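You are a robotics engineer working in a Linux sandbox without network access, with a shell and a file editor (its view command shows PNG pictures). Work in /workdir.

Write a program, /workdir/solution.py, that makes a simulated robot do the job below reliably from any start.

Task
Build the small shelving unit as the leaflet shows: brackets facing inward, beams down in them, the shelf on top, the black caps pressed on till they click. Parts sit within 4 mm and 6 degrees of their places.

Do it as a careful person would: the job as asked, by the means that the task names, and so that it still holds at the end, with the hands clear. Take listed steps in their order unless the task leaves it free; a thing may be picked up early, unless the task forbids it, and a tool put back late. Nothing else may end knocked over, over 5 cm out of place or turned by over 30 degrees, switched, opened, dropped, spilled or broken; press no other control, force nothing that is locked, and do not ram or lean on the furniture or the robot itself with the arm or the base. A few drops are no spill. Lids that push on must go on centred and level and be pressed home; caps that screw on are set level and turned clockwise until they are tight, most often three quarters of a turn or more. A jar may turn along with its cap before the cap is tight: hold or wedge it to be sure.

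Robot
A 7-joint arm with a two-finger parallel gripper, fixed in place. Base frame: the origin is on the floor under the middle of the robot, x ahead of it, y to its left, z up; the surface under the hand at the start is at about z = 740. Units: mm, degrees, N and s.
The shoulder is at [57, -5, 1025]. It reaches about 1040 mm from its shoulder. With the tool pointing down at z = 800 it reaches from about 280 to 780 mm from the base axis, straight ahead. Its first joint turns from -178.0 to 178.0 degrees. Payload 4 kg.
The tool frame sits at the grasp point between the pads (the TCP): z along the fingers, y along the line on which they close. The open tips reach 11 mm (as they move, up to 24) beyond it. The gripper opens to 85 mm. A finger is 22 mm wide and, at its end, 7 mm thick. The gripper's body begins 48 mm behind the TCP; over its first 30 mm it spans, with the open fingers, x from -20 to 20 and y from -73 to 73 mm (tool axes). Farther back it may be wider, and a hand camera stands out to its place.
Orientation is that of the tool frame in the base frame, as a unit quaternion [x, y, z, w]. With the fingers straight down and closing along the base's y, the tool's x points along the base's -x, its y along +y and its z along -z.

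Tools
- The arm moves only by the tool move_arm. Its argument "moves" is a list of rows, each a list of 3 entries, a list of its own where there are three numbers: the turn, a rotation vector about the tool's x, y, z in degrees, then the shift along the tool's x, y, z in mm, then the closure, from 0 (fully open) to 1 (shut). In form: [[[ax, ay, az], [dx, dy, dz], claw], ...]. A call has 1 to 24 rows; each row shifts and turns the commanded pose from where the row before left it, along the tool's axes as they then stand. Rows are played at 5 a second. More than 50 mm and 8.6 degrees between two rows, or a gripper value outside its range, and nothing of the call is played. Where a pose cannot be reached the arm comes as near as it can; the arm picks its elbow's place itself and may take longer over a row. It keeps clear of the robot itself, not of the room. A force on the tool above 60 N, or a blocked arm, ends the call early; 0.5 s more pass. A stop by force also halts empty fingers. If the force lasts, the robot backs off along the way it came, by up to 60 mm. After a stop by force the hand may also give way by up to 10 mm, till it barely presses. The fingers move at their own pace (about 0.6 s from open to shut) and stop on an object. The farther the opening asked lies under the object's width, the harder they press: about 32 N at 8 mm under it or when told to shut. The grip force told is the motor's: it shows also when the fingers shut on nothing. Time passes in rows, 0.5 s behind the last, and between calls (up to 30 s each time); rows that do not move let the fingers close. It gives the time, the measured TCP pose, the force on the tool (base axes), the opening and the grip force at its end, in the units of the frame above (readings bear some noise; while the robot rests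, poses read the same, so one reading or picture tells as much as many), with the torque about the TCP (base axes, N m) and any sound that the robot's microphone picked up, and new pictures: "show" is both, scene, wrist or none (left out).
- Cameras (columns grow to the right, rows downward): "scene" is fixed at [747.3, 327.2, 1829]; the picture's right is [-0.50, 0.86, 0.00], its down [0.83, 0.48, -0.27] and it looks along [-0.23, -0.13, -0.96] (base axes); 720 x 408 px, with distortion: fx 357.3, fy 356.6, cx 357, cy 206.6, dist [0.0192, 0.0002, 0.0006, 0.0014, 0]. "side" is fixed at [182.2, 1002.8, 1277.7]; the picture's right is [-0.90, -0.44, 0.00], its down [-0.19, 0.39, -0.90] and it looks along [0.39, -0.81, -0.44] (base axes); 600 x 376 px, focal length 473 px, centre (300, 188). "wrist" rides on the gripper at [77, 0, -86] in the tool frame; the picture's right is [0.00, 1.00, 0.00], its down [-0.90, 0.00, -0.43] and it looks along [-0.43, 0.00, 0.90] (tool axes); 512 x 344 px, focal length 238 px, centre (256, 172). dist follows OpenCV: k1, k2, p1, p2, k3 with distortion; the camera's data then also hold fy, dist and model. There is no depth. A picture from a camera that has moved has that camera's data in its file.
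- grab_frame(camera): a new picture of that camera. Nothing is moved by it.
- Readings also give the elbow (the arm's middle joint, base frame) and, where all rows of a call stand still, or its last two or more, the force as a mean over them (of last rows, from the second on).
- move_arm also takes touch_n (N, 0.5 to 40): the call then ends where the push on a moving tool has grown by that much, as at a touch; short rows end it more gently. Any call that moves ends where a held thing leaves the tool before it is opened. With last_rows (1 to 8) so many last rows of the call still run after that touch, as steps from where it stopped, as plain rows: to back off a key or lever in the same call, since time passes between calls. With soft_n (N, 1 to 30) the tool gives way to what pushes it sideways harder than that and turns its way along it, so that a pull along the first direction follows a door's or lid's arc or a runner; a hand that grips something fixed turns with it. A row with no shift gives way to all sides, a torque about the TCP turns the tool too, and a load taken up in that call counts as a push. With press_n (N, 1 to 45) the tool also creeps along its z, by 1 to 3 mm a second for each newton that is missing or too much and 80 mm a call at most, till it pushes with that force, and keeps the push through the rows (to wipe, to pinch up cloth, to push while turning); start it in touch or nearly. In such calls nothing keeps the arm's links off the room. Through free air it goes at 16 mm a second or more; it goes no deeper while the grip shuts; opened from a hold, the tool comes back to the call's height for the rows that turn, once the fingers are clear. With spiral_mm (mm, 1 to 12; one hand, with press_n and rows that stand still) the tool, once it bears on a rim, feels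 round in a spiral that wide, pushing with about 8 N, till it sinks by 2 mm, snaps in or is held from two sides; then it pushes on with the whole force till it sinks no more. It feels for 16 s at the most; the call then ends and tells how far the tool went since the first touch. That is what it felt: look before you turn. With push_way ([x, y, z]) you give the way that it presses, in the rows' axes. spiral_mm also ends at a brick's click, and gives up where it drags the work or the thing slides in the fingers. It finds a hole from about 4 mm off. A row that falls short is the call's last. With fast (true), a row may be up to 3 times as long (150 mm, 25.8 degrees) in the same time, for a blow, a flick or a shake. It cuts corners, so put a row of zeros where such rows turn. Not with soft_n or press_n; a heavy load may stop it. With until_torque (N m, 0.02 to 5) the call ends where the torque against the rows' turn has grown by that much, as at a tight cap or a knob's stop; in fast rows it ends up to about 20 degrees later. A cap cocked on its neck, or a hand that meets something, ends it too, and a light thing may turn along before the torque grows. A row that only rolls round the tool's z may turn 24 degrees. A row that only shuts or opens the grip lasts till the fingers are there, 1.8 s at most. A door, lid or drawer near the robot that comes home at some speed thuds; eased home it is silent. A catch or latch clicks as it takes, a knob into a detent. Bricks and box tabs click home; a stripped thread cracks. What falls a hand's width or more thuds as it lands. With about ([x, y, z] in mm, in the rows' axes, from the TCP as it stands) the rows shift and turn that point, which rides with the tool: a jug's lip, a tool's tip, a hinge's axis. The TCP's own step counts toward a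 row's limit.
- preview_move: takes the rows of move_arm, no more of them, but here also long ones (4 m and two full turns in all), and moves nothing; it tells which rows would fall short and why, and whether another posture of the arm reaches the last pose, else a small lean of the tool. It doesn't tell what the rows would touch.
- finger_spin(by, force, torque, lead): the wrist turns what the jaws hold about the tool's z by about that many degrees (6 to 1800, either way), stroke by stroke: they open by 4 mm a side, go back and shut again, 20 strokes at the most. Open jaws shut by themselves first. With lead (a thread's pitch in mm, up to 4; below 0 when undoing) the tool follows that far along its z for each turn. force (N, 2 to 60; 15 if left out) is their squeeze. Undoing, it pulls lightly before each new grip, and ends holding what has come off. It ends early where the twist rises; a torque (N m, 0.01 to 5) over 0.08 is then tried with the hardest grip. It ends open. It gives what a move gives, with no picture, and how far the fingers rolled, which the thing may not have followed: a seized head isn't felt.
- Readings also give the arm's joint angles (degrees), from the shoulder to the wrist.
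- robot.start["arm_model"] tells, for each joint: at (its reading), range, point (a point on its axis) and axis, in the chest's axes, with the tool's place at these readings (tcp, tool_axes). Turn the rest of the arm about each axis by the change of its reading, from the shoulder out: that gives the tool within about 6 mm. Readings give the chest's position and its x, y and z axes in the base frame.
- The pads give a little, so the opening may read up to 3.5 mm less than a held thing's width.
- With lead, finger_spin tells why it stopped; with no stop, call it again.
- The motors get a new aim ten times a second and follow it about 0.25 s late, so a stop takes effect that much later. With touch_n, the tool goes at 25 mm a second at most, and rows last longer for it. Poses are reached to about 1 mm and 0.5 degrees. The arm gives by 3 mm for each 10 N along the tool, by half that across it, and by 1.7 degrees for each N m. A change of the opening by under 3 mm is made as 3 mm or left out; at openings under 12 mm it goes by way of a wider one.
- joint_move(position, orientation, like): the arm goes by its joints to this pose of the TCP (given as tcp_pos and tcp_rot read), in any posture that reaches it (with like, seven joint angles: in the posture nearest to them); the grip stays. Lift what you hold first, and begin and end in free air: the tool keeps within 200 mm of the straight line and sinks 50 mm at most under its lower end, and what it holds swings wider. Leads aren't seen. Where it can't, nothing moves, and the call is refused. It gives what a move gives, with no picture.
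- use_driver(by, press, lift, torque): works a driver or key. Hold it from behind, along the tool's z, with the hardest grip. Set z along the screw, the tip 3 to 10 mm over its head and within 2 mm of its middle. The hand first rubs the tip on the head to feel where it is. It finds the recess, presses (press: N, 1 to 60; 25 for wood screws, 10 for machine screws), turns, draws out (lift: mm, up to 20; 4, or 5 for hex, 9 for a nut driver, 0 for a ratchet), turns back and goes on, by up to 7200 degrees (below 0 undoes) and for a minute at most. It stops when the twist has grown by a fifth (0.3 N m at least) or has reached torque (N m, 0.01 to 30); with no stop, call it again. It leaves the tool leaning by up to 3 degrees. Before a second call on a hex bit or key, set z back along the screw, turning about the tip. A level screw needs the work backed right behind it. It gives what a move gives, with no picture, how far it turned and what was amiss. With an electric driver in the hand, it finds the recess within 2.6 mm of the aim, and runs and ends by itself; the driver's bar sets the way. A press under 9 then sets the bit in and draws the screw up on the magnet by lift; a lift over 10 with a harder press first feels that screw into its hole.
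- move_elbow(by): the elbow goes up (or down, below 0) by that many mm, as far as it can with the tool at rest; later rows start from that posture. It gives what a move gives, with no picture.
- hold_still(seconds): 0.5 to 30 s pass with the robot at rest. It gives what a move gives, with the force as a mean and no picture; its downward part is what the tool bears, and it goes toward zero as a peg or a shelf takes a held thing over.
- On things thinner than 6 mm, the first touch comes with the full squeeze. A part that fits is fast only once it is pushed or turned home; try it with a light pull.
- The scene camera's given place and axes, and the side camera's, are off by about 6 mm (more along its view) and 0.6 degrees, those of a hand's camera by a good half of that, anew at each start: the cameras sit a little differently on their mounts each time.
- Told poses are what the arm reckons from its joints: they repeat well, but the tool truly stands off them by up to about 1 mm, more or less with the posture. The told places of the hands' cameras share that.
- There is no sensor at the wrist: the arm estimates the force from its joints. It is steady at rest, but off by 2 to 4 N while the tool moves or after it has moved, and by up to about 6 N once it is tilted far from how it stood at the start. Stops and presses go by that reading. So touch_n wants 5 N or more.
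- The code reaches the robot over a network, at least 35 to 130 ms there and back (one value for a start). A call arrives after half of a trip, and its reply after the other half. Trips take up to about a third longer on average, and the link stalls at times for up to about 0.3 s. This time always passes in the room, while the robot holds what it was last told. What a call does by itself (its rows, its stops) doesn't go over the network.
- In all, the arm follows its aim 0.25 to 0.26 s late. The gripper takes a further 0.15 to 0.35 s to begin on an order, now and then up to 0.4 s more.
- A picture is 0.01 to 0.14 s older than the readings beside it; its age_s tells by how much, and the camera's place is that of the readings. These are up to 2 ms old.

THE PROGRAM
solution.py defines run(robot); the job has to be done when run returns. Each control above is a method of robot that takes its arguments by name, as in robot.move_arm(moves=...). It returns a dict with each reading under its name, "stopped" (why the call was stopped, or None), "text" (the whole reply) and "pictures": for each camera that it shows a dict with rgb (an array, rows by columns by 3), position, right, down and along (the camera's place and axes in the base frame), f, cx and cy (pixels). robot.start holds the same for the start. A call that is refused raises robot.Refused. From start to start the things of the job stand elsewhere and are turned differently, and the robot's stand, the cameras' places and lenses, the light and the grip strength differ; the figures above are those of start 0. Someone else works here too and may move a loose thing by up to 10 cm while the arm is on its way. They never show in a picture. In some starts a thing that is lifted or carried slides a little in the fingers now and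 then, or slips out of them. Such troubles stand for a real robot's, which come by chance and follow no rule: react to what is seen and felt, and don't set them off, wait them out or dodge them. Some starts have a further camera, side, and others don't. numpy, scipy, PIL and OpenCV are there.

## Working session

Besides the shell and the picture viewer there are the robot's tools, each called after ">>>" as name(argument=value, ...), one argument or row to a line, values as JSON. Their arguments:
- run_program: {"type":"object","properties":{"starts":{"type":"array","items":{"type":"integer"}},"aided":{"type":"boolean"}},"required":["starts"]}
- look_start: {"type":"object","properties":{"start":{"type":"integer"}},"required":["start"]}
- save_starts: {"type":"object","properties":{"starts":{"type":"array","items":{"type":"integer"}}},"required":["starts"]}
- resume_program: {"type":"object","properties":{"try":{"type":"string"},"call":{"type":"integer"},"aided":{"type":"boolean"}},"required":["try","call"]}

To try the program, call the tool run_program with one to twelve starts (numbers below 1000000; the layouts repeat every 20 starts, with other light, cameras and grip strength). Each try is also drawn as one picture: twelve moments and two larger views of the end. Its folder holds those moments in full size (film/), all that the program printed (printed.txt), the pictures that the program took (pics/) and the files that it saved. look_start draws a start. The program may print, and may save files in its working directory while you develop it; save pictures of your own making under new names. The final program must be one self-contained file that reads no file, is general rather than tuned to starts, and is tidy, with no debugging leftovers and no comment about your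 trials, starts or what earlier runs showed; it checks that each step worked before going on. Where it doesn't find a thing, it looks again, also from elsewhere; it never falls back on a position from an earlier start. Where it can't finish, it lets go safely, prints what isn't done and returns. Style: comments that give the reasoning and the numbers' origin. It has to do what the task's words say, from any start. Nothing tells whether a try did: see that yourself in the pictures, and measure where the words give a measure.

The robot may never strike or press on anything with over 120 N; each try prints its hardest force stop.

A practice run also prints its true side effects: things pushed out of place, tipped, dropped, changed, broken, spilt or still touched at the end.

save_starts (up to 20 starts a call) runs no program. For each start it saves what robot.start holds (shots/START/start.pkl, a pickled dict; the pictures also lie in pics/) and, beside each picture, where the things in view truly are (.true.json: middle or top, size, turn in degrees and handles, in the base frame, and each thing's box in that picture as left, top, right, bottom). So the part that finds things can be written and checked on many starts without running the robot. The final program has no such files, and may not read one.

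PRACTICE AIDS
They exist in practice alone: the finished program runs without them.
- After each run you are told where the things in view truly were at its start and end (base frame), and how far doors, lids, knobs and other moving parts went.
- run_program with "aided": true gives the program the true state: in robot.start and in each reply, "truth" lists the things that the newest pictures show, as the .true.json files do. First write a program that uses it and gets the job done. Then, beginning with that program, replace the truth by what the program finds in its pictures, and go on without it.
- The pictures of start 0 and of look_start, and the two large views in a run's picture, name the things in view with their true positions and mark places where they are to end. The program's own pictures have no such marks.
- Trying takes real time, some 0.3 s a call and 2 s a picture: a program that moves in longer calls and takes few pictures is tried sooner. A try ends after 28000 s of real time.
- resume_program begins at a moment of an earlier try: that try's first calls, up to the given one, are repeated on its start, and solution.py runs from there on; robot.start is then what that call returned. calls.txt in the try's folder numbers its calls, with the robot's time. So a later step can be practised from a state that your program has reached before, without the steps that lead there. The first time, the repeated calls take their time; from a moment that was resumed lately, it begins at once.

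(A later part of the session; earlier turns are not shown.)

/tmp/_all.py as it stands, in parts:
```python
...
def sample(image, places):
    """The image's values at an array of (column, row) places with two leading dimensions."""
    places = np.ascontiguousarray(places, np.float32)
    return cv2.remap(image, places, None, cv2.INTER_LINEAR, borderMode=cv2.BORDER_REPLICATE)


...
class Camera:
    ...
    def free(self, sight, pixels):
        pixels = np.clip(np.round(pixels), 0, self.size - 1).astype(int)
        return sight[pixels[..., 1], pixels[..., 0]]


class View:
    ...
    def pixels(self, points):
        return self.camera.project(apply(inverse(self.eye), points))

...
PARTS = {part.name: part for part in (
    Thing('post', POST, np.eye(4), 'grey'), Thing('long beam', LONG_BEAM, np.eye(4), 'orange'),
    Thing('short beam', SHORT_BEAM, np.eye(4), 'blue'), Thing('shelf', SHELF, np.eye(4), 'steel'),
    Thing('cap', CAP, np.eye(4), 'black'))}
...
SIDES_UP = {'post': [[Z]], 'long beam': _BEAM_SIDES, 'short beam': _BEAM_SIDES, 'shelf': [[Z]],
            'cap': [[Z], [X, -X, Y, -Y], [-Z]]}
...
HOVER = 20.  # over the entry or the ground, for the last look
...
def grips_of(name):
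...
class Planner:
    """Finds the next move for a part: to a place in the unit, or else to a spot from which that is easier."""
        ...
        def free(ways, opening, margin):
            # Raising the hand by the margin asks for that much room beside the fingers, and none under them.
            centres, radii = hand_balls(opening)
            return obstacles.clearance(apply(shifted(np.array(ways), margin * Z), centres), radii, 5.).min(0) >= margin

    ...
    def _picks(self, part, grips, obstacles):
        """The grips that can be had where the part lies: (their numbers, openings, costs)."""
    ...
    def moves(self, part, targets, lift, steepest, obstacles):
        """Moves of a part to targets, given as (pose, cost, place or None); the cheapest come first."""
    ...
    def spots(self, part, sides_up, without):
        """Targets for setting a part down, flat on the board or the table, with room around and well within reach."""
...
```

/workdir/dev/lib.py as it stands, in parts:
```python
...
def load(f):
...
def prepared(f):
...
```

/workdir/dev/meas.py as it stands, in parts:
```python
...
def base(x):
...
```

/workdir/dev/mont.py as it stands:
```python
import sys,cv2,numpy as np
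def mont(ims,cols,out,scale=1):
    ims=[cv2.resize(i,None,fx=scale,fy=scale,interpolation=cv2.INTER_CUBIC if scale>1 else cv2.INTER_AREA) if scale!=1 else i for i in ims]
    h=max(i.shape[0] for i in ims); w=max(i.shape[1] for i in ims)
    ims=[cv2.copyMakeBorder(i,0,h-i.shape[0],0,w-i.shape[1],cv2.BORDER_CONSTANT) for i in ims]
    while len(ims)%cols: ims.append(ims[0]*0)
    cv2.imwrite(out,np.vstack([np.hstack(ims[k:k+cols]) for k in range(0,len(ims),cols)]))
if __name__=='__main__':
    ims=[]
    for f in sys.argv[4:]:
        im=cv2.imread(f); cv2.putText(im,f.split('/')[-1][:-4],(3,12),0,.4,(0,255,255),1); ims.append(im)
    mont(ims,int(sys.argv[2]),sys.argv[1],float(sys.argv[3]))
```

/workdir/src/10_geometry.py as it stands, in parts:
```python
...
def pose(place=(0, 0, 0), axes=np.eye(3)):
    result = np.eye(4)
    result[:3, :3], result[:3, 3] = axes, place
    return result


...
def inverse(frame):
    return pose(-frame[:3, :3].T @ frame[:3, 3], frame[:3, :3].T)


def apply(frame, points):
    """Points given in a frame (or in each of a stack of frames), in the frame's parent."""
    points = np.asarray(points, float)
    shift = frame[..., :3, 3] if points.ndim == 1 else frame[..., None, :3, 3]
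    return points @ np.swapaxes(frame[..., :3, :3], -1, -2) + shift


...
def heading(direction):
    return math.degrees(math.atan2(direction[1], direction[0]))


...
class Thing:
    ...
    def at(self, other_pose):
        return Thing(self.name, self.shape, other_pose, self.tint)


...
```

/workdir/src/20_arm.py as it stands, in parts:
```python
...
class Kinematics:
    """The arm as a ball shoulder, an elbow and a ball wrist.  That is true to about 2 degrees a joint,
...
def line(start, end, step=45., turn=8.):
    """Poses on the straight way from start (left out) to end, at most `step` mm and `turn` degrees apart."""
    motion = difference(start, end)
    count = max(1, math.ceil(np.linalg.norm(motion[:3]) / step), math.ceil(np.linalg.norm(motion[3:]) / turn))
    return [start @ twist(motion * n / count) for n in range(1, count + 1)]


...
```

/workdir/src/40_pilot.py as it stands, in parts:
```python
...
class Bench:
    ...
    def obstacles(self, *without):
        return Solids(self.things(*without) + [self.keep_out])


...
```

```bash
cd /workdir; cat src/50_search.py src/60_plan.py; cat dev/build.py dev/lib.py dev/t13.py
```

```text
# ---------------------------------------------------------------- finding the parts

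PARTS = {part.name: part for part in (
    Thing('post', POST, np.eye(4), 'grey'), Thing('long beam', LONG_BEAM, np.eye(4), 'orange'),
    Thing('short beam', SHORT_BEAM, np.eye(4), 'blue'), Thing('shelf', SHELF, np.eye(4), 'steel'),
    Thing('cap', CAP, np.eye(4), 'black'))}
CELL = 4.


def tinted_cells(part, views, bench):
    """Places over the table that have the part's tint in most views which show them, and are no known thing."""
    grid = bench.table.pose @ pose([-230, -560, -5], CELL * np.eye(3))
    columns, rows = np.meshgrid(np.arange(133, dtype=np.float32), np.arange(280, dtype=np.float32))
    votes, counts = np.zeros((2, 51, *rows.shape), np.float32)
    solids = bench.solids()
    # Small things show all sorts of light and shade, so only large faces count as background.
    plain = np.array([half[:2].min() > 50 and thing.tint != part.tint
                      for thing, half in zip(solids.owners, solids.halves)] + [False])
    for view in views:
        camera, evidence = view.camera, view.tints[part.tint]
        if part.name == 'cap':  # a dark patch of over 45 px is a shadow
            evidence = cv2.morphologyEx(evidence, cv2.MORPH_TOPHAT, np.ones((45, 45)))
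        depth, owner = view.render(solids)
        background = cv2.erode((plain[owner] & view.sight).astype(np.uint8), np.ones((3, 3)))
        maps = cv2.merge([evidence, background * np.minimum(depth, 1e4)])
        lens = np.c_[np.diag([camera.focal, camera.focal, 1])[:, :2], np.r_[camera.centre, 1]]
        projection = (lens @ (inverse(view.eye) @ grid)[:3]).astype(np.float32)
        for layer in range(len(votes)):
            plane = np.c_[projection[:, :2], projection[:, 3] + layer * projection[:, 2]]
            seen = cv2.warpPerspective(maps, plane, rows.shape[::-1], flags=cv2.WARP_INVERSE_MAP | cv2.INTER_NEAREST)
            distance = plane[2, 0] * columns + plane[2, 1] * rows + plane[2, 2]
            shown = (distance > 0) & (distance < seen[..., 1])
            votes[layer] += seen[..., 0] * shown
            counts[layer] += shown
    # The .8 keeps out what only one view shows, which tells nothing about depth.
    cells = apply(grid, np.argwhere(votes / (counts + .8) > .56)[:, ::-1])
    if part.name in ('cap', 'shelf') and len(cells):  # these stay close to what they lie on
        cells = cells[solids.clearance(cells[:, None], 0.) < 22]
    return cells


def densest_bar(cells, length, radius):
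    """Middle and direction of the bar of this size that holds the most cells, and which cells those are."""
    def inside(middle, direction):
        along = (cells - middle) @ direction
        return (abs(along) < length / 2 + CELL) & (((cells - middle) ** 2).sum(1) - along ** 2 < radius ** 2)

    ends = cells[np.random.default_rng(0).integers(len(cells), size=(3000, 2))]
    ends = ends[np.linalg.norm(ends[:, 0] - ends[:, 1], axis=1) < length][:150]
    members = max((inside(pair.mean(0), unit(pair[0] - pair[1])) for pair in ends), key=np.sum)
    for _ in range(4):
        middle = cells[members].mean(0)
        direction = np.linalg.svd(cells[members] - middle, full_matrices=False)[2][0]
        members = inside(middle, direction)
    return middle, direction, members


def frame_along(direction):
    """Axes with x along the direction and y level."""
    side = unit(np.cross(Z, direction) + 1e-6 * Y)
    return np.c_[direction, side, np.cross(direction, side)]


def guesses(name, middle, direction):
    """Poses from which to start fitting a part that lies about there, its longest side about that way."""
    along = pose(middle, frame_along(direction))
    if name == 'cap':  # flat, tipped or on its side
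        return [turned(yaw * Z, middle) @ turned(tip * X) @ turned(twirl * Z)
                for tip, yaws, twirls in ((0, (0, 30, 60), (0,)), (32, range(0, 360, 45), (0, 30, 60)),
                                          (90, range(0, 180, 30), (0,)))
                for yaw in yaws for twirl in twirls]
    if name == 'shelf':
        return [turned((heading(direction) + yaw) * Z, middle) for yaw in range(0, 180, 10)]
    if name == 'post':
        return [along @ turned(end * Y) @ turned(roll * Z) for end in (-90, 90) for roll in range(0, 360, 30)]
    return [along @ turned(roll * X, (0, side, 0)) for roll in (0, 90, -25, 25) for side in (-7, 0, 7)]


def landed(part, start, others):
    """The pose raised or lowered till the part touches what is under it.  It is taken 3 mm smaller
    all round, so that it does not catch on an edge that it merely lies next to."""
    points = apply(start, part.shape.skin)
    points -= 3 * np.sign(part.shape.skin) @ start[:3, :3].T * [1, 1, 0]
    sink = others.fall(points + 10 * Z) - 10
    return shifted(start, -sink * Z) if sink < 30 else start


def levelled(at):
    """The pose turned the shortest way till one of its axes is upright, and the angle of that turn."""
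    axis = np.argmax(abs(at[2, :3]))
    face = np.sign(at[2, axis]) * at[:3, axis]
    return pose(at[:3, 3], spin(unit(np.cross(face, Z)) * lean(face)) @ at[:3, :3]), lean(face)


def tint_share(part, views, others):
    """How much of what the views show of the part has its tint."""
    points = apply(part.pose, part.shape.boxes[0].mean(0) + .6 * (part.shape.points - part.shape.boxes[0].mean(0)))
    values = [np.zeros(1)]
    for view in views:
        pixels = view.pixels(points)
        shown = view.camera.free(view.sight, pixels) & ~others.hide(view.eye[:3, 3], points)
        values.append(sample(view.tints[part.tint], pixels[None])[0][shown])
    return np.concatenate(values).mean()


def best_fit(part, starts, views, others):
    """The best of the fits from these poses, and its score: its support, if it rests on something in its tint."""
    def scored(start, prior, reaches):
        fitted, share = fit(part.at(start), views, others, prior, reaches, resting=True)
        depths = others.contacts(apply(fitted.pose, part.shape.skin), 5.)[2]
        rests = share > .25 and len(depths) > 0 and depths.max() < 2
        return fitted, share * float(ramp(tint_share(fitted, views, others), .15, .45)) if rests else 0

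    def attempt(start, reaches):
        free, score = scored(start, LOOSE, reaches)
        flat, tilt = levelled(free.pose)
        if tilt > 15 or score < .3:
            return free, score * .87
        # Lying flat is far likelier than nearly so, which is worth an eighth of the score.
        stays_flat = trust([20, 20, .1, .03, .03, 30], pose(axes=flat[:3, :3].T))
        return best([scored(landed(part, flat, others), stays_flat, FINE), (free, score * .87)])

    def best(entries):
        return max(entries, key=lambda entry: entry[1])

    found = best([attempt(landed(part, start, others), reaches) for start in starts for reaches in (FINE, WIDE)])
    # A part fits nearly as well when slid along its long edges, so that is tried till it no longer helps.
    slides = [axis * share * size for axis, size in zip((X, Y, Z), np.diff(part.shape.boxes[0], axis=0)[0])
              if size > 100 for share in (-.14, -.06, .06, .14)]
    for _ in range(3):
        earlier, found = found, best([found] + [attempt(found[0].pose @ pose(slide), WIDE) for slide in slides])
        if found[1] < earlier[1] + .02:
            break
    return found


def find_parts(name, count, views, bench):
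    """Adds up to `count` parts of this kind that the views show to the bench's loose parts."""
    part = PARTS[name]
    cells = tinted_cells(part, views, bench)
    sizes = np.sort(np.diff(part.shape.boxes[0], axis=0)[0])
    for _ in range(count + 4):
        if not count or len(cells) < 20:
            break
        middle, direction, members = densest_bar(cells, sizes[2], max(sizes[1] / 2 + CELL, 13))
        solids = bench.solids()
        showing = [view for view in views if view.camera.free(view.sight, view.pixels(middle))
                   and not solids.hide(view.eye[:3, 3], middle[None])[0]] or views
        nearest = sorted(showing, key=lambda view: np.linalg.norm(view.eye[:3, 3] - middle))[:4]
        found, share = best_fit(part, guesses(name, middle, direction), nearest, solids)
        print('  ', name, members.sum(), middle, round(share, 2)) if share<.6 else None
        if share > .4:
            bench.loose.append(found)
            members |= Solids([found]).clearance(cells[:, None], 0.) < 10
            count -= 1
        cells = cells[~members]


# ---------------------------------------------------------------- planning how to hold a part

def unit_places():
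    """Where the parts belong, in the base's frame and in the leaflet's order: {(kind, number): pose}."""
    post_top = PLATE_THICKNESS + POST_LENGTH
    beam_floor = PLATE_THICKNESS + BRACKET_FLOOR
    places = {}
    for n, (x, y) in enumerate(CORNERS):  # the brackets' bisector, 45 degrees in a post's frame, points inward
        places['post', n] = turned((heading([-x, -y]) - 45) * Z, (x * SOCKET_X, y * SOCKET_Y, post_top - POST_LENGTH / 2))
    for n, side in enumerate((1, -1)):
        places['long beam', n] = turned(90 * Z, (side * SOCKET_X, 0, beam_floor + BEAM_HEIGHT / 2))
    for n, side in enumerate((1, -1)):
        places['short beam', n] = pose((0, side * SOCKET_Y, beam_floor + BEAM_HEIGHT / 2))
    places['shelf', 0] = pose((0, 0, beam_floor + BEAM_HEIGHT))
    for n, (x, y) in enumerate(CORNERS):  # a cap is half as deep as it is high
        places['cap', n] = pose((x * SOCKET_X, y * SOCKET_Y, post_top))
    return places


PLACES = unit_places()
_HALF_TURNS = [turned(180 * axis) for axis in (0 * X, X, Y, Z)]
# The turns that leave a part as it was.
SYMMETRIES = {'post': [np.eye(4)], 'long beam': _HALF_TURNS, 'short beam': _HALF_TURNS, 'shelf': _HALF_TURNS[::3],
              'cap': [turned(yaw * Z) for yaw in range(0, 360, 90)]}
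# The sides that a part can be set down with on top, by how many quarter turns it then still needs.
# A flat beam goes by way of standing on end, since fingers cannot get under it to roll it.
_BEAM_SIDES = [[Z, -Z], [X, -X], [Y, -Y]]
SIDES_UP = {'post': [[Z]], 'long beam': _BEAM_SIDES, 'short beam': _BEAM_SIDES, 'shelf': [[Z]],
            'cap': [[Z], [X, -X, Y, -Y], [-Z]]}
# How far over its place a part first meets the unit: the socket's rim, or the posts' tops.
_OVER_BRACKET = POST_LENGTH - BRACKET_FLOOR
ENTRIES = {'post': SOCKET_TOP - PLATE_THICKNESS, 'long beam': _OVER_BRACKET, 'short beam': _OVER_BRACKET,
           'shelf': _OVER_BRACKET - BEAM_HEIGHT + 5, 'cap': CAP_HEIGHT / 2}
HOVER = 20.  # over the entry or the ground, for the last look
APPROACH = 55.  # along the fingers, before a grip and after letting go
LIFT = 40.


class Grips:
    """Ways to hold a part across one axis of one of its boxes: tool poses in the part's frame, and their costs.
    The fingertips reach `depths` past an anchor, from all round in steps of 15 degrees."""

    def __init__(self, name, axis, anchors, depths, sideways=(0,), box=0):
        part = PARTS[name]
        low, high = part.shape.boxes[box]
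        self.width = (high - low) @ axis
        tip = tip_reach(self.width)
        across = np.c_[np.cross(axis, np.roll(axis, 1)), axis, np.roll(axis, 1)]
        poses = np.array([pose(anchor, across @ spin(angle * Y) @ spin(flip * Z)) @ pose((side, 0, depth - tip))
                          for anchor, depth, side, angle, flip
                          in itertools.product(anchors, depths, sideways, range(0, 360, 15), (0, 180))])
        pad = apply(poses, [(x, 0, tip - back) for x in range(-10, 11, 2) for back in np.arange(.5, 37)])
        touching = ((pad > low) & (pad < high)).all(2)
        areas = 2. * touching.sum(1)
        centres, radii = hand_balls(self.width + 7)
        clear = np.min([Solids([part]).clearance(apply(poses @ pose(-back * Z), centres), radii)
                        for back in (0, 15, 30)], axis=0)
        keep = (areas >= 40) & (clear > 3)
        self.poses, self.areas = poses[keep], areas[keep]
        self.middles = (pad * touching[..., None]).sum(1)[keep] / touching.sum(1)[keep, None]
        # The end of a part that reaches over 80 mm toward the camera is out of the picture.
        overhang = ((part.shape.corners - self.poses[:, None, :3, 3]) * self.poses[:, None, :3, 0]).sum(2).max(1)
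        self.costs = 400 / np.minimum(self.areas, 400) + np.maximum(overhang - 80, 0) / 15

    def levers(self, axes):
        """The level distance from the grip to the part's middle, for the part (or a stack) turned so."""
        return np.linalg.norm((self.middles @ np.swapaxes(axes, -1, -2))[..., :2], axis=-1)


@functools.cache
def grips_of(name):
    if name == 'post':
        return [Grips(name, axis, [z * Z for z in (70, 62, 54, 0, -15, -35)], (10, 5, 0)) for axis in (X, Y)]
    if name == 'shelf':
        return [Grips(name, Y, [(x, 0, 17) for x in (-15, 0, 15)], (9, 5), box=1)]
    if name == 'cap':
        return [Grips(name, axis, [0 * X], (10, 8, 5.5, 3, 0, -3), (-5, 0, 5)) for axis in (X, Y)]
    anchors = [x * X for x in ((0, -21, 21, -42, 42, -65, 65) if name == 'long beam' else (0, -14, 14, -32, 32))]
    # A flat beam beside the board stands just 3 mm over it.
    return [Grips(name, Y, anchors, (8, 4, 0, -4)), Grips(name, Z, anchors, (9, 4, 1, -3.1))]


Move = collections.namedtuple('Move', 'cost grip width opening release target place')


class Planner:
    """Finds the next move for a part: to a place in the unit, or else to a spot from which that is easier."""

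    # (how much wider than the part the fingers open, room beside them, cost)
    OPENINGS = ((22, 4, 0), (14, 3, .4), (8, 1.5, 1.5))

    def __init__(self, bench, kinematics):
        self.bench, self.kinematics = bench, kinematics
        self.failed = []  # tool poses at which a grip came to nothing

    def _reach_cost(self, tools, lift):
        """Leaning is the worse the more; so is coming close to a joint's limit at or over these poses."""
        ease = np.min([self.kinematics.ease(at) for at in (tools, tools @ pose(-APPROACH * Z), shifted(tools, lift * Z))], 0)
        return np.where(ease > 5, (lean(-tools[:, :3, 2]) / 35) ** 2 + np.maximum(16 - ease, 0) / 6, np.inf)

    def _room(self, tools, width, lift, obstacles):
        """The opening with which the fingers can come and go at each pose, and its cost."""
        def free(ways, opening, margin):
            # Raising the hand by the margin asks for that much room beside the fingers, and none under them.
            centres, radii = hand_balls(opening)
            return obstacles.clearance(apply(shifted(np.array(ways), margin * Z), centres), radii, 5.).min(0) >= margin

        openings, costs = np.zeros(len(tools)), np.full(len(tools), np.inf)
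        left = np.flatnonzero(free([shifted(tools, height * Z) for height in np.linspace(0, lift, 4)], width, 1.5))
        for extra, margin, cost in self.OPENINGS:
            if len(left):
                fits = free([tools[left] @ pose(-back * Z) for back in np.linspace(0, APPROACH, 4)], width + extra, margin)
                openings[left[fits]], costs[left[fits]] = width + extra, cost
                left = left[~fits]
        return openings, costs + .8 * ~free([shifted(tools, -2 * Z)], width, .01)

    def _picks(self, part, grips, obstacles):
        """The grips that can be had where the part lies: (their numbers, openings, costs)."""
        tools = part.pose @ grips.poses
        numbers = np.flatnonzero(lean(-tools[:, :3, 2]) < 63)
        if not len(numbers):
            return numbers, numbers, numbers
        tools = tools[numbers]
        openings, costs = self._room(tools, grips.width, LIFT, obstacles)
        costs += self._reach_cost(tools, LIFT) / 2 + (grips.costs + grips.levers(part.pose[:3, :3]) / 30)[numbers]
        for tool in self.failed:
            costs += 2 * (abs(tools - tool).max(2)[:, :3].max(1) < 6) * (abs(tools - tool)[:, :3, :3].max((1, 2)) < .3)
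        best = np.argsort(costs)[:min(np.isfinite(costs).sum(), 120)]
        return numbers[best], openings[best], costs[best]

    def moves(self, part, targets, lift, steepest, obstacles):
        """Moves of a part to targets, given as (pose, cost, place or None); the cheapest come first."""
        moves = []
        poses, target_costs = np.array([target[0] for target in targets]), np.array([target[1] for target in targets])
        for grips in grips_of(part.name) if targets else ():
            numbers, openings, costs = self._picks(part, grips, obstacles)
            tools = poses[:, None] @ grips.poses[numbers]
            # A grip on a mere edge will do only for lifting the part aside as it lies.
            gentle = (poses[:, 2, :3] @ part.pose[2, :3] > .75) & [target[2] is None for target in targets]
            t, g = np.nonzero((lean(-tools[..., :3, 2]) < steepest) & (gentle[:, None] | (grips.areas[numbers] > 140)))
            if not len(t):
                continue
            totals = costs[g] + target_costs[t] + grips.levers(poses[:, :3, :3])[t, numbers[g]] / 30 \
                + self._reach_cost(tools[t, g], lift)
            order = np.argsort(totals)[:np.isfinite(totals).sum()]
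            found = len(moves)
            for first in range(0, min(len(order), 1200), 100):
                batch = order[first:first + 100]
                releases, extras = self._room(tools[t[batch], g[batch]], grips.width, lift, obstacles)
                moves += [Move(totals[n] + extra, grips.poses[numbers[g[n]]], grips.width, openings[g[n]], release,
                               poses[t[n]], targets[t[n]][2])
                          for n, release, extra in zip(batch, releases, extras) if np.isfinite(extra)]
                if len(moves) > found + 20:
                    break
        return sorted(moves, key=lambda move: move.cost)

    def spots(self, part, sides_up, without):
        """Targets for setting a part down, flat on the board or the table, with room around and well within reach."""
        bench = self.bench
        things = Solids([thing for thing in bench.things(*without)[2:]] + [bench.keep_out])
        grid = np.array([(x, y, 0) for x in range(-185, 270, 25) for y in range(-540, 520, 30)], float)
        places = apply(bench.board.pose, grid)
        room = things.clearance(places[:, None] + 15 * Z, 0., 110.)
        costs = (110 - room) / 40 + (abs(np.linalg.norm(places[:, :2], axis=1) - 540) / 130) ** 2 \
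            + np.linalg.norm(places - part.pose[:3, 3], axis=1) / 500
        turns = [spin(yaw * Z) @ frame_along(up)[:, [1, 2, 0]].T for up in sides_up for yaw in range(0, 360, 30)]
        outlines = np.array([np.r_[part.shape.corners, part.shape.skin[::7]] @ turn.T for turn in turns])
        targets, taken = [], []
        for n in np.argsort(costs):
            if len(taken) == 8 or room[n] < 28:
                break
            if any(np.linalg.norm(grid[n] - other) < 60 for other in taken):
                continue
            beyond = (abs(outlines[..., :2] + grid[n, :2]) - BOARD.boxes[0, 1, :2]).max(2)
            on_board = beyond.max(1) < -6
            on_table = (beyond.min(1) > 28) & ((outlines[..., 0] + grid[n, 0]).min(1) > TABLE.boxes[0, 0, 0] + 30)
            middles = grid[n] + np.outer(np.where(on_board, 0, -BOARD_THICKNESS) - outlines[..., 2].min(1), Z)
            clear = things.clearance(apply(bench.board.pose, outlines + middles[:, None]), 0.) > 14
            usable = np.flatnonzero((on_board | on_table) & clear)
            targets += [(bench.board.pose @ pose(middles[k], turns[k]), costs[n], None) for k in usable]
            taken += [grid[n]] * (len(usable) > 0)
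        return targets

    def _to_unit(self, part, steepest, obstacles):
        targets = [(self.bench.base.pose @ at @ symmetry, .3 * place[1], place) for place, at in PLACES.items()
                   if place[0] == part.name and place not in self.bench.built for symmetry in SYMMETRIES[part.name]]
        return self.moves(part, targets, ENTRIES[part.name] + HOVER, steepest, obstacles)

    def plan(self, part, afresh=False):
        """The next move.  With `afresh` the part is first set down, for a better grip than the last one."""
        obstacles = self.bench.obstacles(part)
        # The tilt of a tipped cap is seen to some 5 degrees only, and it shifts as the fingers close.
        unsure = afresh or (part.name == 'cap' and lean(part.pose[:3, 2]) > 5)
        direct = self._to_unit(part, 33, obstacles)
        if direct and not unsure:
            return direct[0]
        levels = [self.spots(part, sides, [part]) for sides in SIDES_UP[part.name]]
        for level, targets in enumerate(levels):
            tried = []
            for move in self.moves(part, targets, HOVER, 63, obstacles):
                if len(tried) < 8 and not any(move.target is other or (move.target == other).all() for other in tried):
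                    tried.append(move.target)
                    resting = part.at(move.target)
                    if self.moves(resting, levels[level - 1], HOVER, 63, obstacles) if level \
                            else self._to_unit(resting, 33, obstacles):
                        return move
        direct = direct or self._to_unit(part, 63, obstacles)
        if direct:
            return direct[0]
        raise Trouble(f'no grip on the {part.name} can be reached')


#!/usr/bin/env python3
"""build.py [extra dev files...] -> /workdir/solution.py"""
import sys,glob
text=''.join(open(f).read() for f in sorted(glob.glob('/workdir/src/*.py')))
for f in sys.argv[1:]: text+='\n'+open(f).read()
open('/workdir/solution.py','w').write(text.rstrip('\n')+'\n')
compile(text,'solution.py','exec')
print(len(text.split('\n')),'lines')
import glob,pickle,json,time,sys,os
_src=''.join(open(f).read() for f in sorted(glob.glob('/workdir/src/*.py')))
open('/tmp/_all.py','w').write(_src)
exec(compile(_src,'/tmp/_all.py','exec'))
sys.path.insert(0,'/workdir/dev')
from mont import mont
np.set_printoptions(precision=2,suppress=True,linewidth=160)
P=lambda r: pose(r['tcp_pos'],Rotation.from_quat(r['tcp_rot']).as_matrix())
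def load(f):
    D=pickle.load(open(f,'rb')); s=D['start']
    cam=Camera(s['pictures']['wrist'],P(s))
    V=[View(cam,e['picture'],e['last']['gripper_width']) for e in D['log']]
    for v,e in zip(V,D['log']): v.tag=e.get('tag'); v.truth=e.get('truth')
    st=int(f.split('start')[-1].split('/')[0])
    truth=json.load(open(f'/workdir/shots/{st%20}/pics/000_scene.true.json'))['things']
    c=[x for x in truth if x['name']=='shelving post'][0]['centre']
    B=np.array([413+50*round((c[0]-101-413)/50),10+50*round((c[1]+195-10)/50),749.])
    return st,s,cam,V,truth,B
def draw(v,things,others=None,scale=1,colour=(0,255,0),gain=1.0):
    im=np.clip(v.rgb[...,::-1]*gain,0,255).astype('u1'); im=cv2.resize(im,None,fx=scale,fy=scale,interpolation=cv2.INTER_CUBIC)
    for t in things:
        e=Edges(v,t,2,others); px=(v.camera.project(e.local)+.5)*scale-.5
        for p,st,o in zip(px,e.strength,e.offset):
            x,y=np.round(p).astype(int)
            if 0<=x<im.shape[1] and 0<=y<im.shape[0]: im[y,x]=colour if st>.3 and abs(o)<1.5 else (255,0,255)
    return im
DATA=sorted(glob.glob('/workdir/runs/009_*/data.pkl'))
def prepared(f):
    st,s,cam,V,truth,B=load(f)
    base=Thing('base',BASE,pose(B),'steel')
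    b,_=max([fit(base.at(shifted(base.pose,[x,y,0])),V[:1],None,trust([20,20,3,.3,.3,5]),(9,6,4,3)) for x in (-8,0,8) for y in (-8,0,8)],key=lambda e:e[1])
    b,_=calibrate(b,V[:5],None)
    for v in V: v.sight=cam.open_sight(v.width)
    bench=Bench(b.pose); bench.base=b
    balance_colours(b,V[:5])
    return st,s,cam,V,truth,bench
SH={'shelving post':POST,'long beam':LONG_BEAM,'short beam':SHORT_BEAM,'steel shelf':SHELF,'post cap':CAP}
def rough(truth):
    out=[]
    for t in truth:
        if t['name'] in SH:
            c=np.array(t['centre'],float); yaw=t['yaw']
            if t['name']=='shelving post': c+=[-5.5,5.5,0]
            if t['name']=='steel shelf': c[2]-=13; yaw+=90
            T=turned(yaw*Z,c)
            if 'beam' in t['name'] and t['tilt']>60: T=T@turned(90*X)
            out.append(Thing(t['name'],SH[t['name']],T)); out[-1].tilt=t['tilt']
    return out
def ids(v,things):
    S=Solids(things); eye=v.eye; rays=v.camera.rays[::2,::2]@eye[:3,:3].T
    depth=np.full(rays.shape[:2],np.inf); who=np.full(rays.shape[:2],-1)
    for n in range(len(S.owners)):
        d=S.entry(n,eye[:3,3],rays); m=d<depth; depth[m]=d[m]; who[m]=things.index(S.owners[n])
    who[~v.sight[::2,::2]]=-1
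    return who
def crop(v,things,others,c,half=(45,35),scale=4,gain=1.):
    px=v.pixels(np.array(c,float)); im=draw(v,things,others,scale,gain=gain)
    x,y=np.clip(((px-half)*scale).astype(int),0,[(512-2*half[0])*scale,(344-2*half[1])*scale]); return im[y:y+2*half[1]*scale,x:x+2*half[0]*scale]
from lib import *
t=time.time()
for n in PARTS: print(n,[len(g.poses) for g in grips_of(n)],end=' ')
print(time.time()-t)
for f in DATA[int(sys.argv[1]):int(sys.argv[2])]:
    D=pickle.load(open(f,'rb')); st=int(f.split('start')[-1].split('/')[0])
    if len(D['log'])<11: continue
    st,s,cam,V,truth,bench=prepared(f)
    bench.loose=[PARTS[n].at(p) for n,p in pickle.load(open(f'/tmp/loose{st}.pkl','rb'))]
    caps=[r for r in rough(truth) if r.name=='post cap' and r.tilt==180]
    for p in bench.loose:
        if p.name=='cap' and p.pose[2,2]<0: p.pose=p.pose@turned(180*X)
        if any(np.linalg.norm(c.pose[:3,3]-p.pose[:3,3])<8 for c in caps): p.pose=p.pose@turned(180*X)
    pl=Planner(bench,Kinematics(s)); t=time.time(); out=[]
    for name in PARTS:
        for p in [p for p in bench.loose if p.name==name]:
            txt=name[:5]+':'
            for k in range(5):
                try: m=pl.plan(p)
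                except Trouble as e: txt+=' FAIL'; bench.loose.remove(p); break
                txt+=' [%d>%d c%.1f o%d]'%(lean(-(p.pose@m.grip)[:3,2]),lean(-(m.target@m.grip)[:3,2]),m.cost,m.opening-m.width)
                p.pose=m.target
                if m.place: bench.loose.remove(p); bench.built[m.place]=p; break
            out.append(txt)
    print(st,round(time.time()-t),' '.join(out))
```

View /workdir/start0/pics/000_side.png

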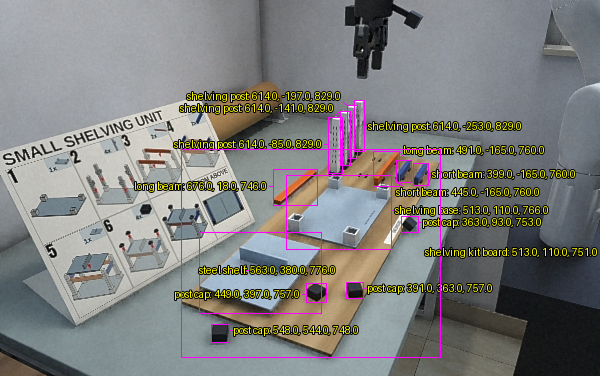

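```bash
cd /workdir; cat dev/collect.py; cat dev/t9.py; cat dev/mont.py; ls runs; ls runs/009_start20; cat shots/0/pics/000_scene.true.json | head -60
```

```text
import pickle,time
def run(robot):
    out=open('log.txt','w'); log=[]; t0=time.process_time()
    board,match=find_board([robot.start['pictures']['scene']])
    bench=Bench(board); p=Pilot(robot,bench)
    grab=robot.grab_frame
    tag=['']
    def picture():
        p.arm.rest(); r=grab(camera='wrist'); log.append(dict(tag=tag[0],picture=r['pictures']['wrist'],truth=r.get('truth'),last={k:v for k,v in p.arm.reading.items() if k not in('pictures','truth')}))
        v=View(p.camera,r['pictures']['wrist'],p.arm.width)
        print(tag[0],'t',p.arm.reading['t'],'lag',np.round(apart(v.tool,p.arm.pose),2),'aim',np.round(apart(v.tool,p.arm.aim),2),np.round(v.tool[:3,3]),'yaw',round(heading(v.tool[:3,0])),'lean',round(lean(-v.tool[:3,2])),p.arm.joints.round(),file=out)
        return v
    p.picture=picture
    try:
        p.arm.set_opening(85)
        pts=lambda: apply(bench.base.pose,BASE.corners[:8])
        views=[]; tag[0]='calib'
        for yaws in ([0],[-90,-120],[90,120],[-30,-60],[30,60]):
            views.append(p.look(pts(),330,views,[bench.base],floor=985,yaws=yaws))
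        T=[t for t in robot.start['truth'] if t['name']=='shelving base'][0]
        bench.base=bench.base.at(pose([*T['centre'][:2],749])); bench.board=bench.board.at(bench.base.pose)
        tag[0]='survey'
        for y in (-300,300):
            zone=apply(bench.board.pose,np.array([(x,y+dy,30) for x in (-180,-60,60,180) for dy in (-150,0,150)],float))
            vs=[]
            for n in range(3): vs.append(p.look(zone,380,vs,floor=985))
        shapes={'shelving post':POST,'long beam':LONG_BEAM,'short beam':SHORT_BEAM,'steel shelf':SHELF,'post cap':CAP}
        for t in robot.start['truth']:
            if t['name'] in shapes:
                c=np.array(t['centre'],float); yaw=t['yaw']
                if t['name']=='shelving post': c+=[-5.5,5.5,0]
                if t['name']=='steel shelf': c[2]-=13; yaw+=90
                bench.loose.append(Thing(t['name'],shapes[t['name']],turned(yaw*Z,c)))
        for n,th in sorted(enumerate(bench.loose),key=lambda e:e[1].pose[1,3]):
            if th.name=='shelving post' and n in(1,2): continue
            tag[0]=f'{n} {th.name}'; vs=[]
            for k in range(2): vs.append(p.look(apply(th.pose,th.shape.corners[:8]),{'post cap':150,'short beam':170}.get(th.name,200),vs,[th]))
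    finally:
        out.close()
        pickle.dump(dict(start=robot.start,log=log),open('data.pkl','wb'))
from lib import *
ims=[]
for f in DATA[int(sys.argv[1]):int(sys.argv[2])]:
    st,s,cam,V,truth,bench=prepared(f)
    if len(V)<11: continue
    bench.loose=[PARTS[n].at(p) for n,p in pickle.load(open(f'/tmp/loose{st}.pkl','rb'))]
    R=rough(truth); out=[]
    for k,r in enumerate(R):
        W=[v for v in V if v.tag.startswith(f'{k} ')]
        if not W or 'post'==r.name[-4:]: continue
        p=min(bench.loose,key=lambda p:np.linalg.norm(r.pose[:3,3]-p.pose[:3,3])); S=bench.solids(p)
        long=p.pose[:3,{'shelf':1}.get(p.name,0)]
        q,sc=best_fit(p,[p.pose]+guesses(p.name,p.pose[:3,3],long),W,S); d=q.pose[:3,3]-r.pose[:3,3]
        out.append('%s %.1f/%.1f t%d/%d %.2f'%(p.name[:5],np.linalg.norm(d[:2]),d[2],round(lean(q.pose[:3,2])),r.tilt,sc))
        if p.name=='cap':
            for v in W:
                im=crop(v,[q],S,q.pose[:3,3],(32,32),2,1.6); cv2.putText(im,f'{st} {r.tilt}',(2,10),0,.35,(0,255,255)); ims.append(im)
            pickle.dump((q.pose,r.tilt,sc),open(f'/tmp/cap_{st}_{k}.pkl','wb'))
    print(st,' | '.join(out))
mont(ims,8,f'/tmp/c{sys.argv[1]}.png',1)
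import sys,cv2,numpy as np
def mont(ims,cols,out,scale=1):
    ims=[cv2.resize(i,None,fx=scale,fy=scale,interpolation=cv2.INTER_CUBIC if scale>1 else cv2.INTER_AREA) if scale!=1 else i for i in ims]
    h=max(i.shape[0] for i in ims); w=max(i.shape[1] for i in ims)
    ims=[cv2.copyMakeBorder(i,0,h-i.shape[0],0,w-i.shape[1],cv2.BORDER_CONSTANT) for i in ims]
    while len(ims)%cols: ims.append(ims[0]*0)
    cv2.imwrite(out,np.vstack([np.hstack(ims[k:k+cols]) for k in range(0,len(ims),cols)]))
if __name__=='__main__':
    ims=[]
    for f in sys.argv[4:]:
        im=cv2.imread(f); cv2.putText(im,f.split('/')[-1][:-4],(3,12),0,.4,(0,255,255),1); ims.append(im)
    mont(ims,int(sys.argv[2]),sys.argv[1],float(sys.argv[3]))
002_start12
003_start0
004_start1
005_start17
006_start17
008_start7
009_start110
009_start131
009_start152
009_start174
009_start196
009_start20
009_start218
009_start41
009_start63
009_start86
010_start20
calls.txt
data.pkl
film
film.png
log.txt
pics
printed.txt
solution.py
{"time_s": 0.0, "things": [{"name": "shelving post", "centre": [614.0, -85.0, 829.0], "size": [29.0, 29.0, 160.0], "yaw": -90.0, "tilt": 0, "foot_top_z": [749.0, 909.0], "box": [248, 177, 270, 200]}, {"name": "shelving post", "centre": [614.0, -141.0, 829.0], "size": [29.0, 29.0, 160.0], "yaw": -90.0, "tilt": 0, "foot_top_z": [749.0, 909.0], "box": [232, 167, 252, 192]}, {"name": "shelving post", "centre": [614.0, -197.0, 829.0], "size": [29.0, 29.0, 160.0], "yaw": -90.0, "tilt": 0, "foot_top_z": [749.0, 909.0], "box": [215, 158, 237, 183]}, {"name": "shelving post", "centre": [614.0, -253.0, 829.0], "size": [29.0, 29.0, 160.0], "yaw": -90.0, "tilt": 0, "foot_top_z": [749.0, 909.0], "box": [199, 148, 219, 173]}, {"name": "long beam", "centre": [676.0, 18.0, 746.0], "size": [201.0, 12.0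, 22.0], "yaw": -91.0, "tilt": 90, "foot_top_z": [740.0, 752.0], "box": [252, 211, 310, 252]}, {"name": "long beam", "centre": [491.0, -165.0, 760.0], "size": [201.0, 12.0, 22.0], "yaw": -90.0, "tilt": 0, "foot_top_z": [749.0, 771.0], "box": [237, 137, 293, 171]}, {"name": "short beam", "centre": [445.0, -165.0, 760.0], "size": [105.0, 12.0, 22.0], "yaw": -90.0, "tilt": 0, "foot_top_z": [749.0, 771.0], "box": [258, 133, 288, 153]}, {"name": "short beam", "centre": [399.0, -165.0, 760.0], "size": [105.0, 12.0, 22.0], "yaw": -90.0, "tilt": 0, "foot_top_z": [749.0, 771.0], "box": [266, 121, 281, 134]}, {"name": "steel shelf", "centre": [563.0, 380.0, 776.0], "size": [200.0, 142.0, 36.0], "yaw": -90.0, "tilt": 0, "foot_top_z": [758.0, 794.0], "box": [362, 222, 444, 298]}, {"name": "post cap", "centre": [548.0, 544.0, 748.0], "size": [25.0, 25.0, 16.0], "yaw": -152.0, "tilt": 0, "foot_top_z": [740.0, 756.0], "box": [449, 279, 459, 288]}, {"name": "post cap", "centre": [449.0, 397.0, 757.0], "size": [25.0, 25.0, 16.0], "yaw": 165.0, "tilt": 0, "foot_top_z": [749.0, 765.0], "box": [420, 223, 431, 236]}, {"name": "post cap", "centre": [363.0, 93.0, 753.0], "size": [25.0, 25.0, 16.0], "yaw": -97.0, "tilt": 30, "foot_top_z": [740.0, 766.0], "box": [348, 155, 359, 166]}, {"name": "post cap", "centre": [391.0, 363.0, 757.0], "size": [25.0, 25.0, 16.0], "yaw": 32.0, "tilt": 0, "foot_top_z": [749.0, 765.0], "box": [420, 204, 429, 213]}, {"name": "shelving base", "centre": [513.0, 110.0, 766.0], "size": [252.0, 156.0, 34.0], "yaw": -90.0, "tilt": 0, "foot_top_z": [749.0, 783.0], "box": [286, 160, 382, 243]}, {"name": "shelving kit board", "centre": [513.0, 110.0, 751.0], "size": [800.0, 280.0, 23.0], "yaw": -90.0, "tilt": 0, "foot_top_z": [740.0, 763.0], "box": [204, 110, 469, 309]}]}
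```

```bash
cd /workdir/dev; cat > t14.py <<'EOF'
from lib import *
for st in (20,110,63):
    f=f'/workdir/runs/009_start{st}/data.pkl'
    st,s,cam,V,truth,bench=prepared(f)
    bench.loose=[PARTS[n].at(p) for n,p in pickle.load(open(f'/tmp/loose{st}.pkl','rb'))]
    pickle.dump((s,bench.base.pose,bench.board.pose,[(p.name,p.pose) for p in bench.loose],truth),open(f'/tmp/b{st}.pkl','wb'))
    pl=Planner(bench,Kinematics(s))
    for p in bench.loose:
        if 'beam' in p.name and abs(p.pose[2,1])>.7:
            print(st,p.name,apply(inverse(bench.board.pose),p.pose[:3,3]),heading(p.pose[:3,0]),p.pose[2,:3])
            ob=bench.obstacles(p)
            for g in grips_of(p.name):
                n,o,c=pl._picks(p,g,ob); print('  picks',len(n),c[:3],o[:3],g.areas[n][:10] if len(n) else '')
            for sides in SIDES_UP[p.name]:
                T=pl.spots(p,sides,[p]); M=pl.moves(p,T,HOVER,63,ob); print('  ',len(T),len(M),[round(m.cost,1) for m in M[:3]])
EOF
python3 t14.py; python3 - <<'EOF'
import json
for st in range(20):
    T=json.load(open(f'/workdir/shots/{st}/pics/000_scene.true.json'))['things']
    c=[x for x in T if x['name']=='shelving post'][0]['centre']
    bx,by=413+50*round((c[0]-101-413)/50),10+50*round((c[1]+195-10)/50)
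    print(st,(bx,by),' '.join('%s(%d,%d,%d y%d t%d)'%(t['name'][0] if 'beam' in t['name'] else t['name'][-3:],t['centre'][0]-bx,t['centre'][1]-by,t['centre'][2],t['yaw'],t['tilt']) for t in T if ('beam' in t['name'] and (t['yaw']!=-90 or t['tilt'])) or t['name']=='post cap' or (t['name']=='steel shelf' and t['yaw']!=-90)))
EOF
```

```text
20 long beam [163.2  -92.81  -3.01] 88.19474910289321 [0. 1. 0.]
  picks 0 [] [] 
  picks 50 [4.72 4.8  4.82] [30. 30. 30.] [160. 154. 220. 160. 154. 220. 160. 154. 220.  90.]
   40 0 []
   112 0 []
   44 98 [np.float64(6.5), np.float64(6.5), np.float64(6.5)]
110 long beam [ 150.74 -387.13   -3.09] 89.9341190418804 [ 0.  1. -0.]
  picks 0 [] [] 
  picks 2 [5.17 8.3 ] [44. 44.] [160.  70.]
   48 0 []
   132 0 []
   20 20 [np.float64(8.3), np.float64(8.3), np.float64(8.5)]
63 short beam [-153.9   -68.45   -3.09] 91.14550192902229 [0. 1. 0.]
  picks 0 [] [] 
  picks 10 [7.41 7.41 7.86] [44. 44. 44.] [66. 66. 66. 66. 66. 66. 66. 66. 66. 66.]
   52 0 []
   92 0 []
   84 94 [np.float64(8.2), np.float64(8.2), np.float64(8.2)]
0 (513, 110) l(163,-92,746 y-91 t90) cap(35,434,748 y-152 t0) cap(-64,287,757 y165 t0) cap(-150,-17,753 y-97 t30) cap(-122,253,757 y32 t0)
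1 (413, 10) s(-109,-201,760 y-133 t0) s(59,-327,760 y92 t0) cap(-90,369,757 y61 t0) cap(-74,312,757 y-131 t0) cap(-127,200,757 y-8 t0) cap(-128,43,757 y-158 t0)
2 (413, 60) s(-99,-388,760 y144 t0) s(134,-104,760 y-123 t0) cap(-111,413,753 y30 t19) cap(-108,336,757 y179 t0) cap(-96,183,757 y96 t0) cap(-152,201,753 y45 t19)
3 (513, 60) s(-107,-288,760 y-169 t0) s(-155,-69,746 y91 t90) cap(61,429,748 y-51 t0) cap(-53,352,757 y71 t0) cap(-109,163,757 y95 t0) cap(128,109,757 y70 t0)
4 (563, 110) l(-86,-341,760 y-152 t0) s(-82,-186,760 y70 t0) s(-158,-139,746 y-89 t90) cap(-116,413,753 y-169 t26) cap(-119,292,757 y-22 t0) cap(-85,244,757 y-98 t0) cap(136,39,757 y-95 t0)
5 (563, 10) s(124,-148,760 y178 t0) cap(-115,386,757 y42 t0) cap(-18,412,753 y124 t19) cap(-96,180,757 y0 t0) cap(119,-27,757 y16 t0)
6 (413, -40) s(-149,-145,758 y-54 t13) cap(-18,433,748 y-21 t0) cap(-70,399,757 y-81 t0) cap(-145,123,756 y51 t29) cap(-131,-57,757 y-4 t0)
7 (563, 160) l(-135,-88,760 y86 t0) l(-66,-386,760 y10 t0) s(-31,-199,760 y-168 t0) s(-2,-279,760 y16 t0) cap(-39,438,748 y-17 t180) cap(-103,374,757 y74 t0) cap(-150,197,754 y-109 t43) cap(-133,281,757 y-54 t0)
8 (613, 60) s(-143,-262,760 y-14 t10) cap(-27,410,754 y-119 t23) cap(-99,311,757 y-58 t0) cap(-148,219,754 y51 t23) cap(-111,157,757 y-178 t0)
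9 (463, 110) l(-154,-195,746 y91 t90) s(125,-107,760 y-105 t0) s(-137,-362,760 y127 t0) cap(13,435,748 y4 t0) cap(-117,246,757 y135 t0) cap(-76,190,757 y13 t0) cap(115,129,757 y-96 t0)
10 (563, 60) l(64,-329,760 y-91 t0) l(151,-388,746 y-90 t90) s(-135,-189,760 y-170 t0) s(-146,-137,759 y178 t9) cap(8,412,753 y-162 t30) cap(-111,337,757 y-72 t0) cap(-176,100,748 y97 t180) cap(-68,195,757 y-43 t0)
11 (613, 160) l(52,-291,760 y-91 t0) s(-45,-201,760 y-150 t0) s(-104,-369,760 y-17 t0) cap(-103,436,748 y91 t180) cap(-85,346,757 y126 t0) cap(-137,77,757 y-84 t0) cap(-173,27,748 y164 t180)
12 (613, 60) s(-152,-300,758 y-122 t13) elf(-22,254,773 y0 t5) cap(-7,415,753 y64 t18) cap(-105,359,757 y-49 t0) cap(-122,-17,757 y-113 t0) cap(-113,99,757 y124 t0)
13 (513, 60) s(-117,-173,760 y33 t0) cap(-87,259,757 y-177 t0) cap(-42,410,753 y174 t31) cap(-118,109,757 y43 t0) cap(-130,339,757 y-66 t0)
14 (613, 160) l(48,-307,760 y-87 t0) s(-87,-191,760 y90 t0) s(-111,-366,760 y73 t0) cap(-64,334,757 y88 t0) cap(46,435,748 y-20 t0) cap(-96,214,757 y21 t0) cap(-149,204,754 y-39 t22)
15 (563, 10) s(-83,-379,760 y89 t0) s(-122,-222,760 y-8 t0) cap(-112,397,757 y140 t0) cap(-111,295,757 y-137 t0) cap(-128,29,757 y-101 t0) cap(114,32,757 y101 t0)
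16 (563, 10) s(148,-111,759 y-133 t12) s(-126,-225,760 y-162 t0) cap(11,406,755 y33 t27) cap(-94,286,757 y91 t0) cap(-146,56,755 y-38 t27) cap(112,116,757 y-116 t0)
17 (563, 60) s(-93,-387,760 y-1 t0) cap(-50,379,757 y28 t0) cap(-115,361,757 y65 t0) cap(-126,254,757 y39 t0) cap(129,21,757 y-12 t0)
18 (613, 110) s(-101,-370,760 y141 t0) s(-149,-65,759 y28 t9) cap(-25,434,748 y-114 t0) cap(-104,428,748 y-10 t0) cap(-68,238,757 y92 t0) cap(-151,251,753 y-88 t26)
19 (513, -40) s(-92,-382,760 y-22 t0) s(-150,-235,758 y-120 t14) cap(-83,433,748 y71 t0) cap(-82,335,757 y-81 t0) cap(-127,220,757 y-177 t0) cap(-131,-7,757 y-56 t0)
```

```bash
cd /workdir/dev; cat > t15.py <<'EOF'
from lib import *
ims=[]
for st in (20,41,63,86,110,131,152,196):
    f=f'/workdir/runs/009_start{st}/data.pkl'
    st,s,cam,V,truth,bench=prepared(f)
    xs,ys=np.meshgrid(np.arange(400,-40,-2.),np.arange(600,-100,-2.),indexing='ij')
    pts=apply(bench.board.pose,np.stack([xs,ys,xs*0-9],-1).reshape(-1,3))
    best=max(V[:11],key=lambda v:v.camera.free(v.sight,v.pixels(apply(bench.board.pose,[(170,y,0) for y in range(0,500,20)]))).sum())
    im=sample(best.rgb,best.pixels(pts).reshape(*xs.shape,2))[...,::-1].copy()
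    for x in (140,157,200): cv2.line(im,(0,int((400-x)/2)),(12,int((400-x)/2)),(0,255,0))
    for y in (10,570): cv2.line(im,(int((600-y)/2),110),(int((600-y)/2),130),(0,255,0))
    cv2.putText(im,str(st),(3,12),0,.4,(0,255,255)); ims.append(im)
mont(ims,4,'/tmp/a.png')
EOF
python3 t15.py
```

```text
(no output)
```

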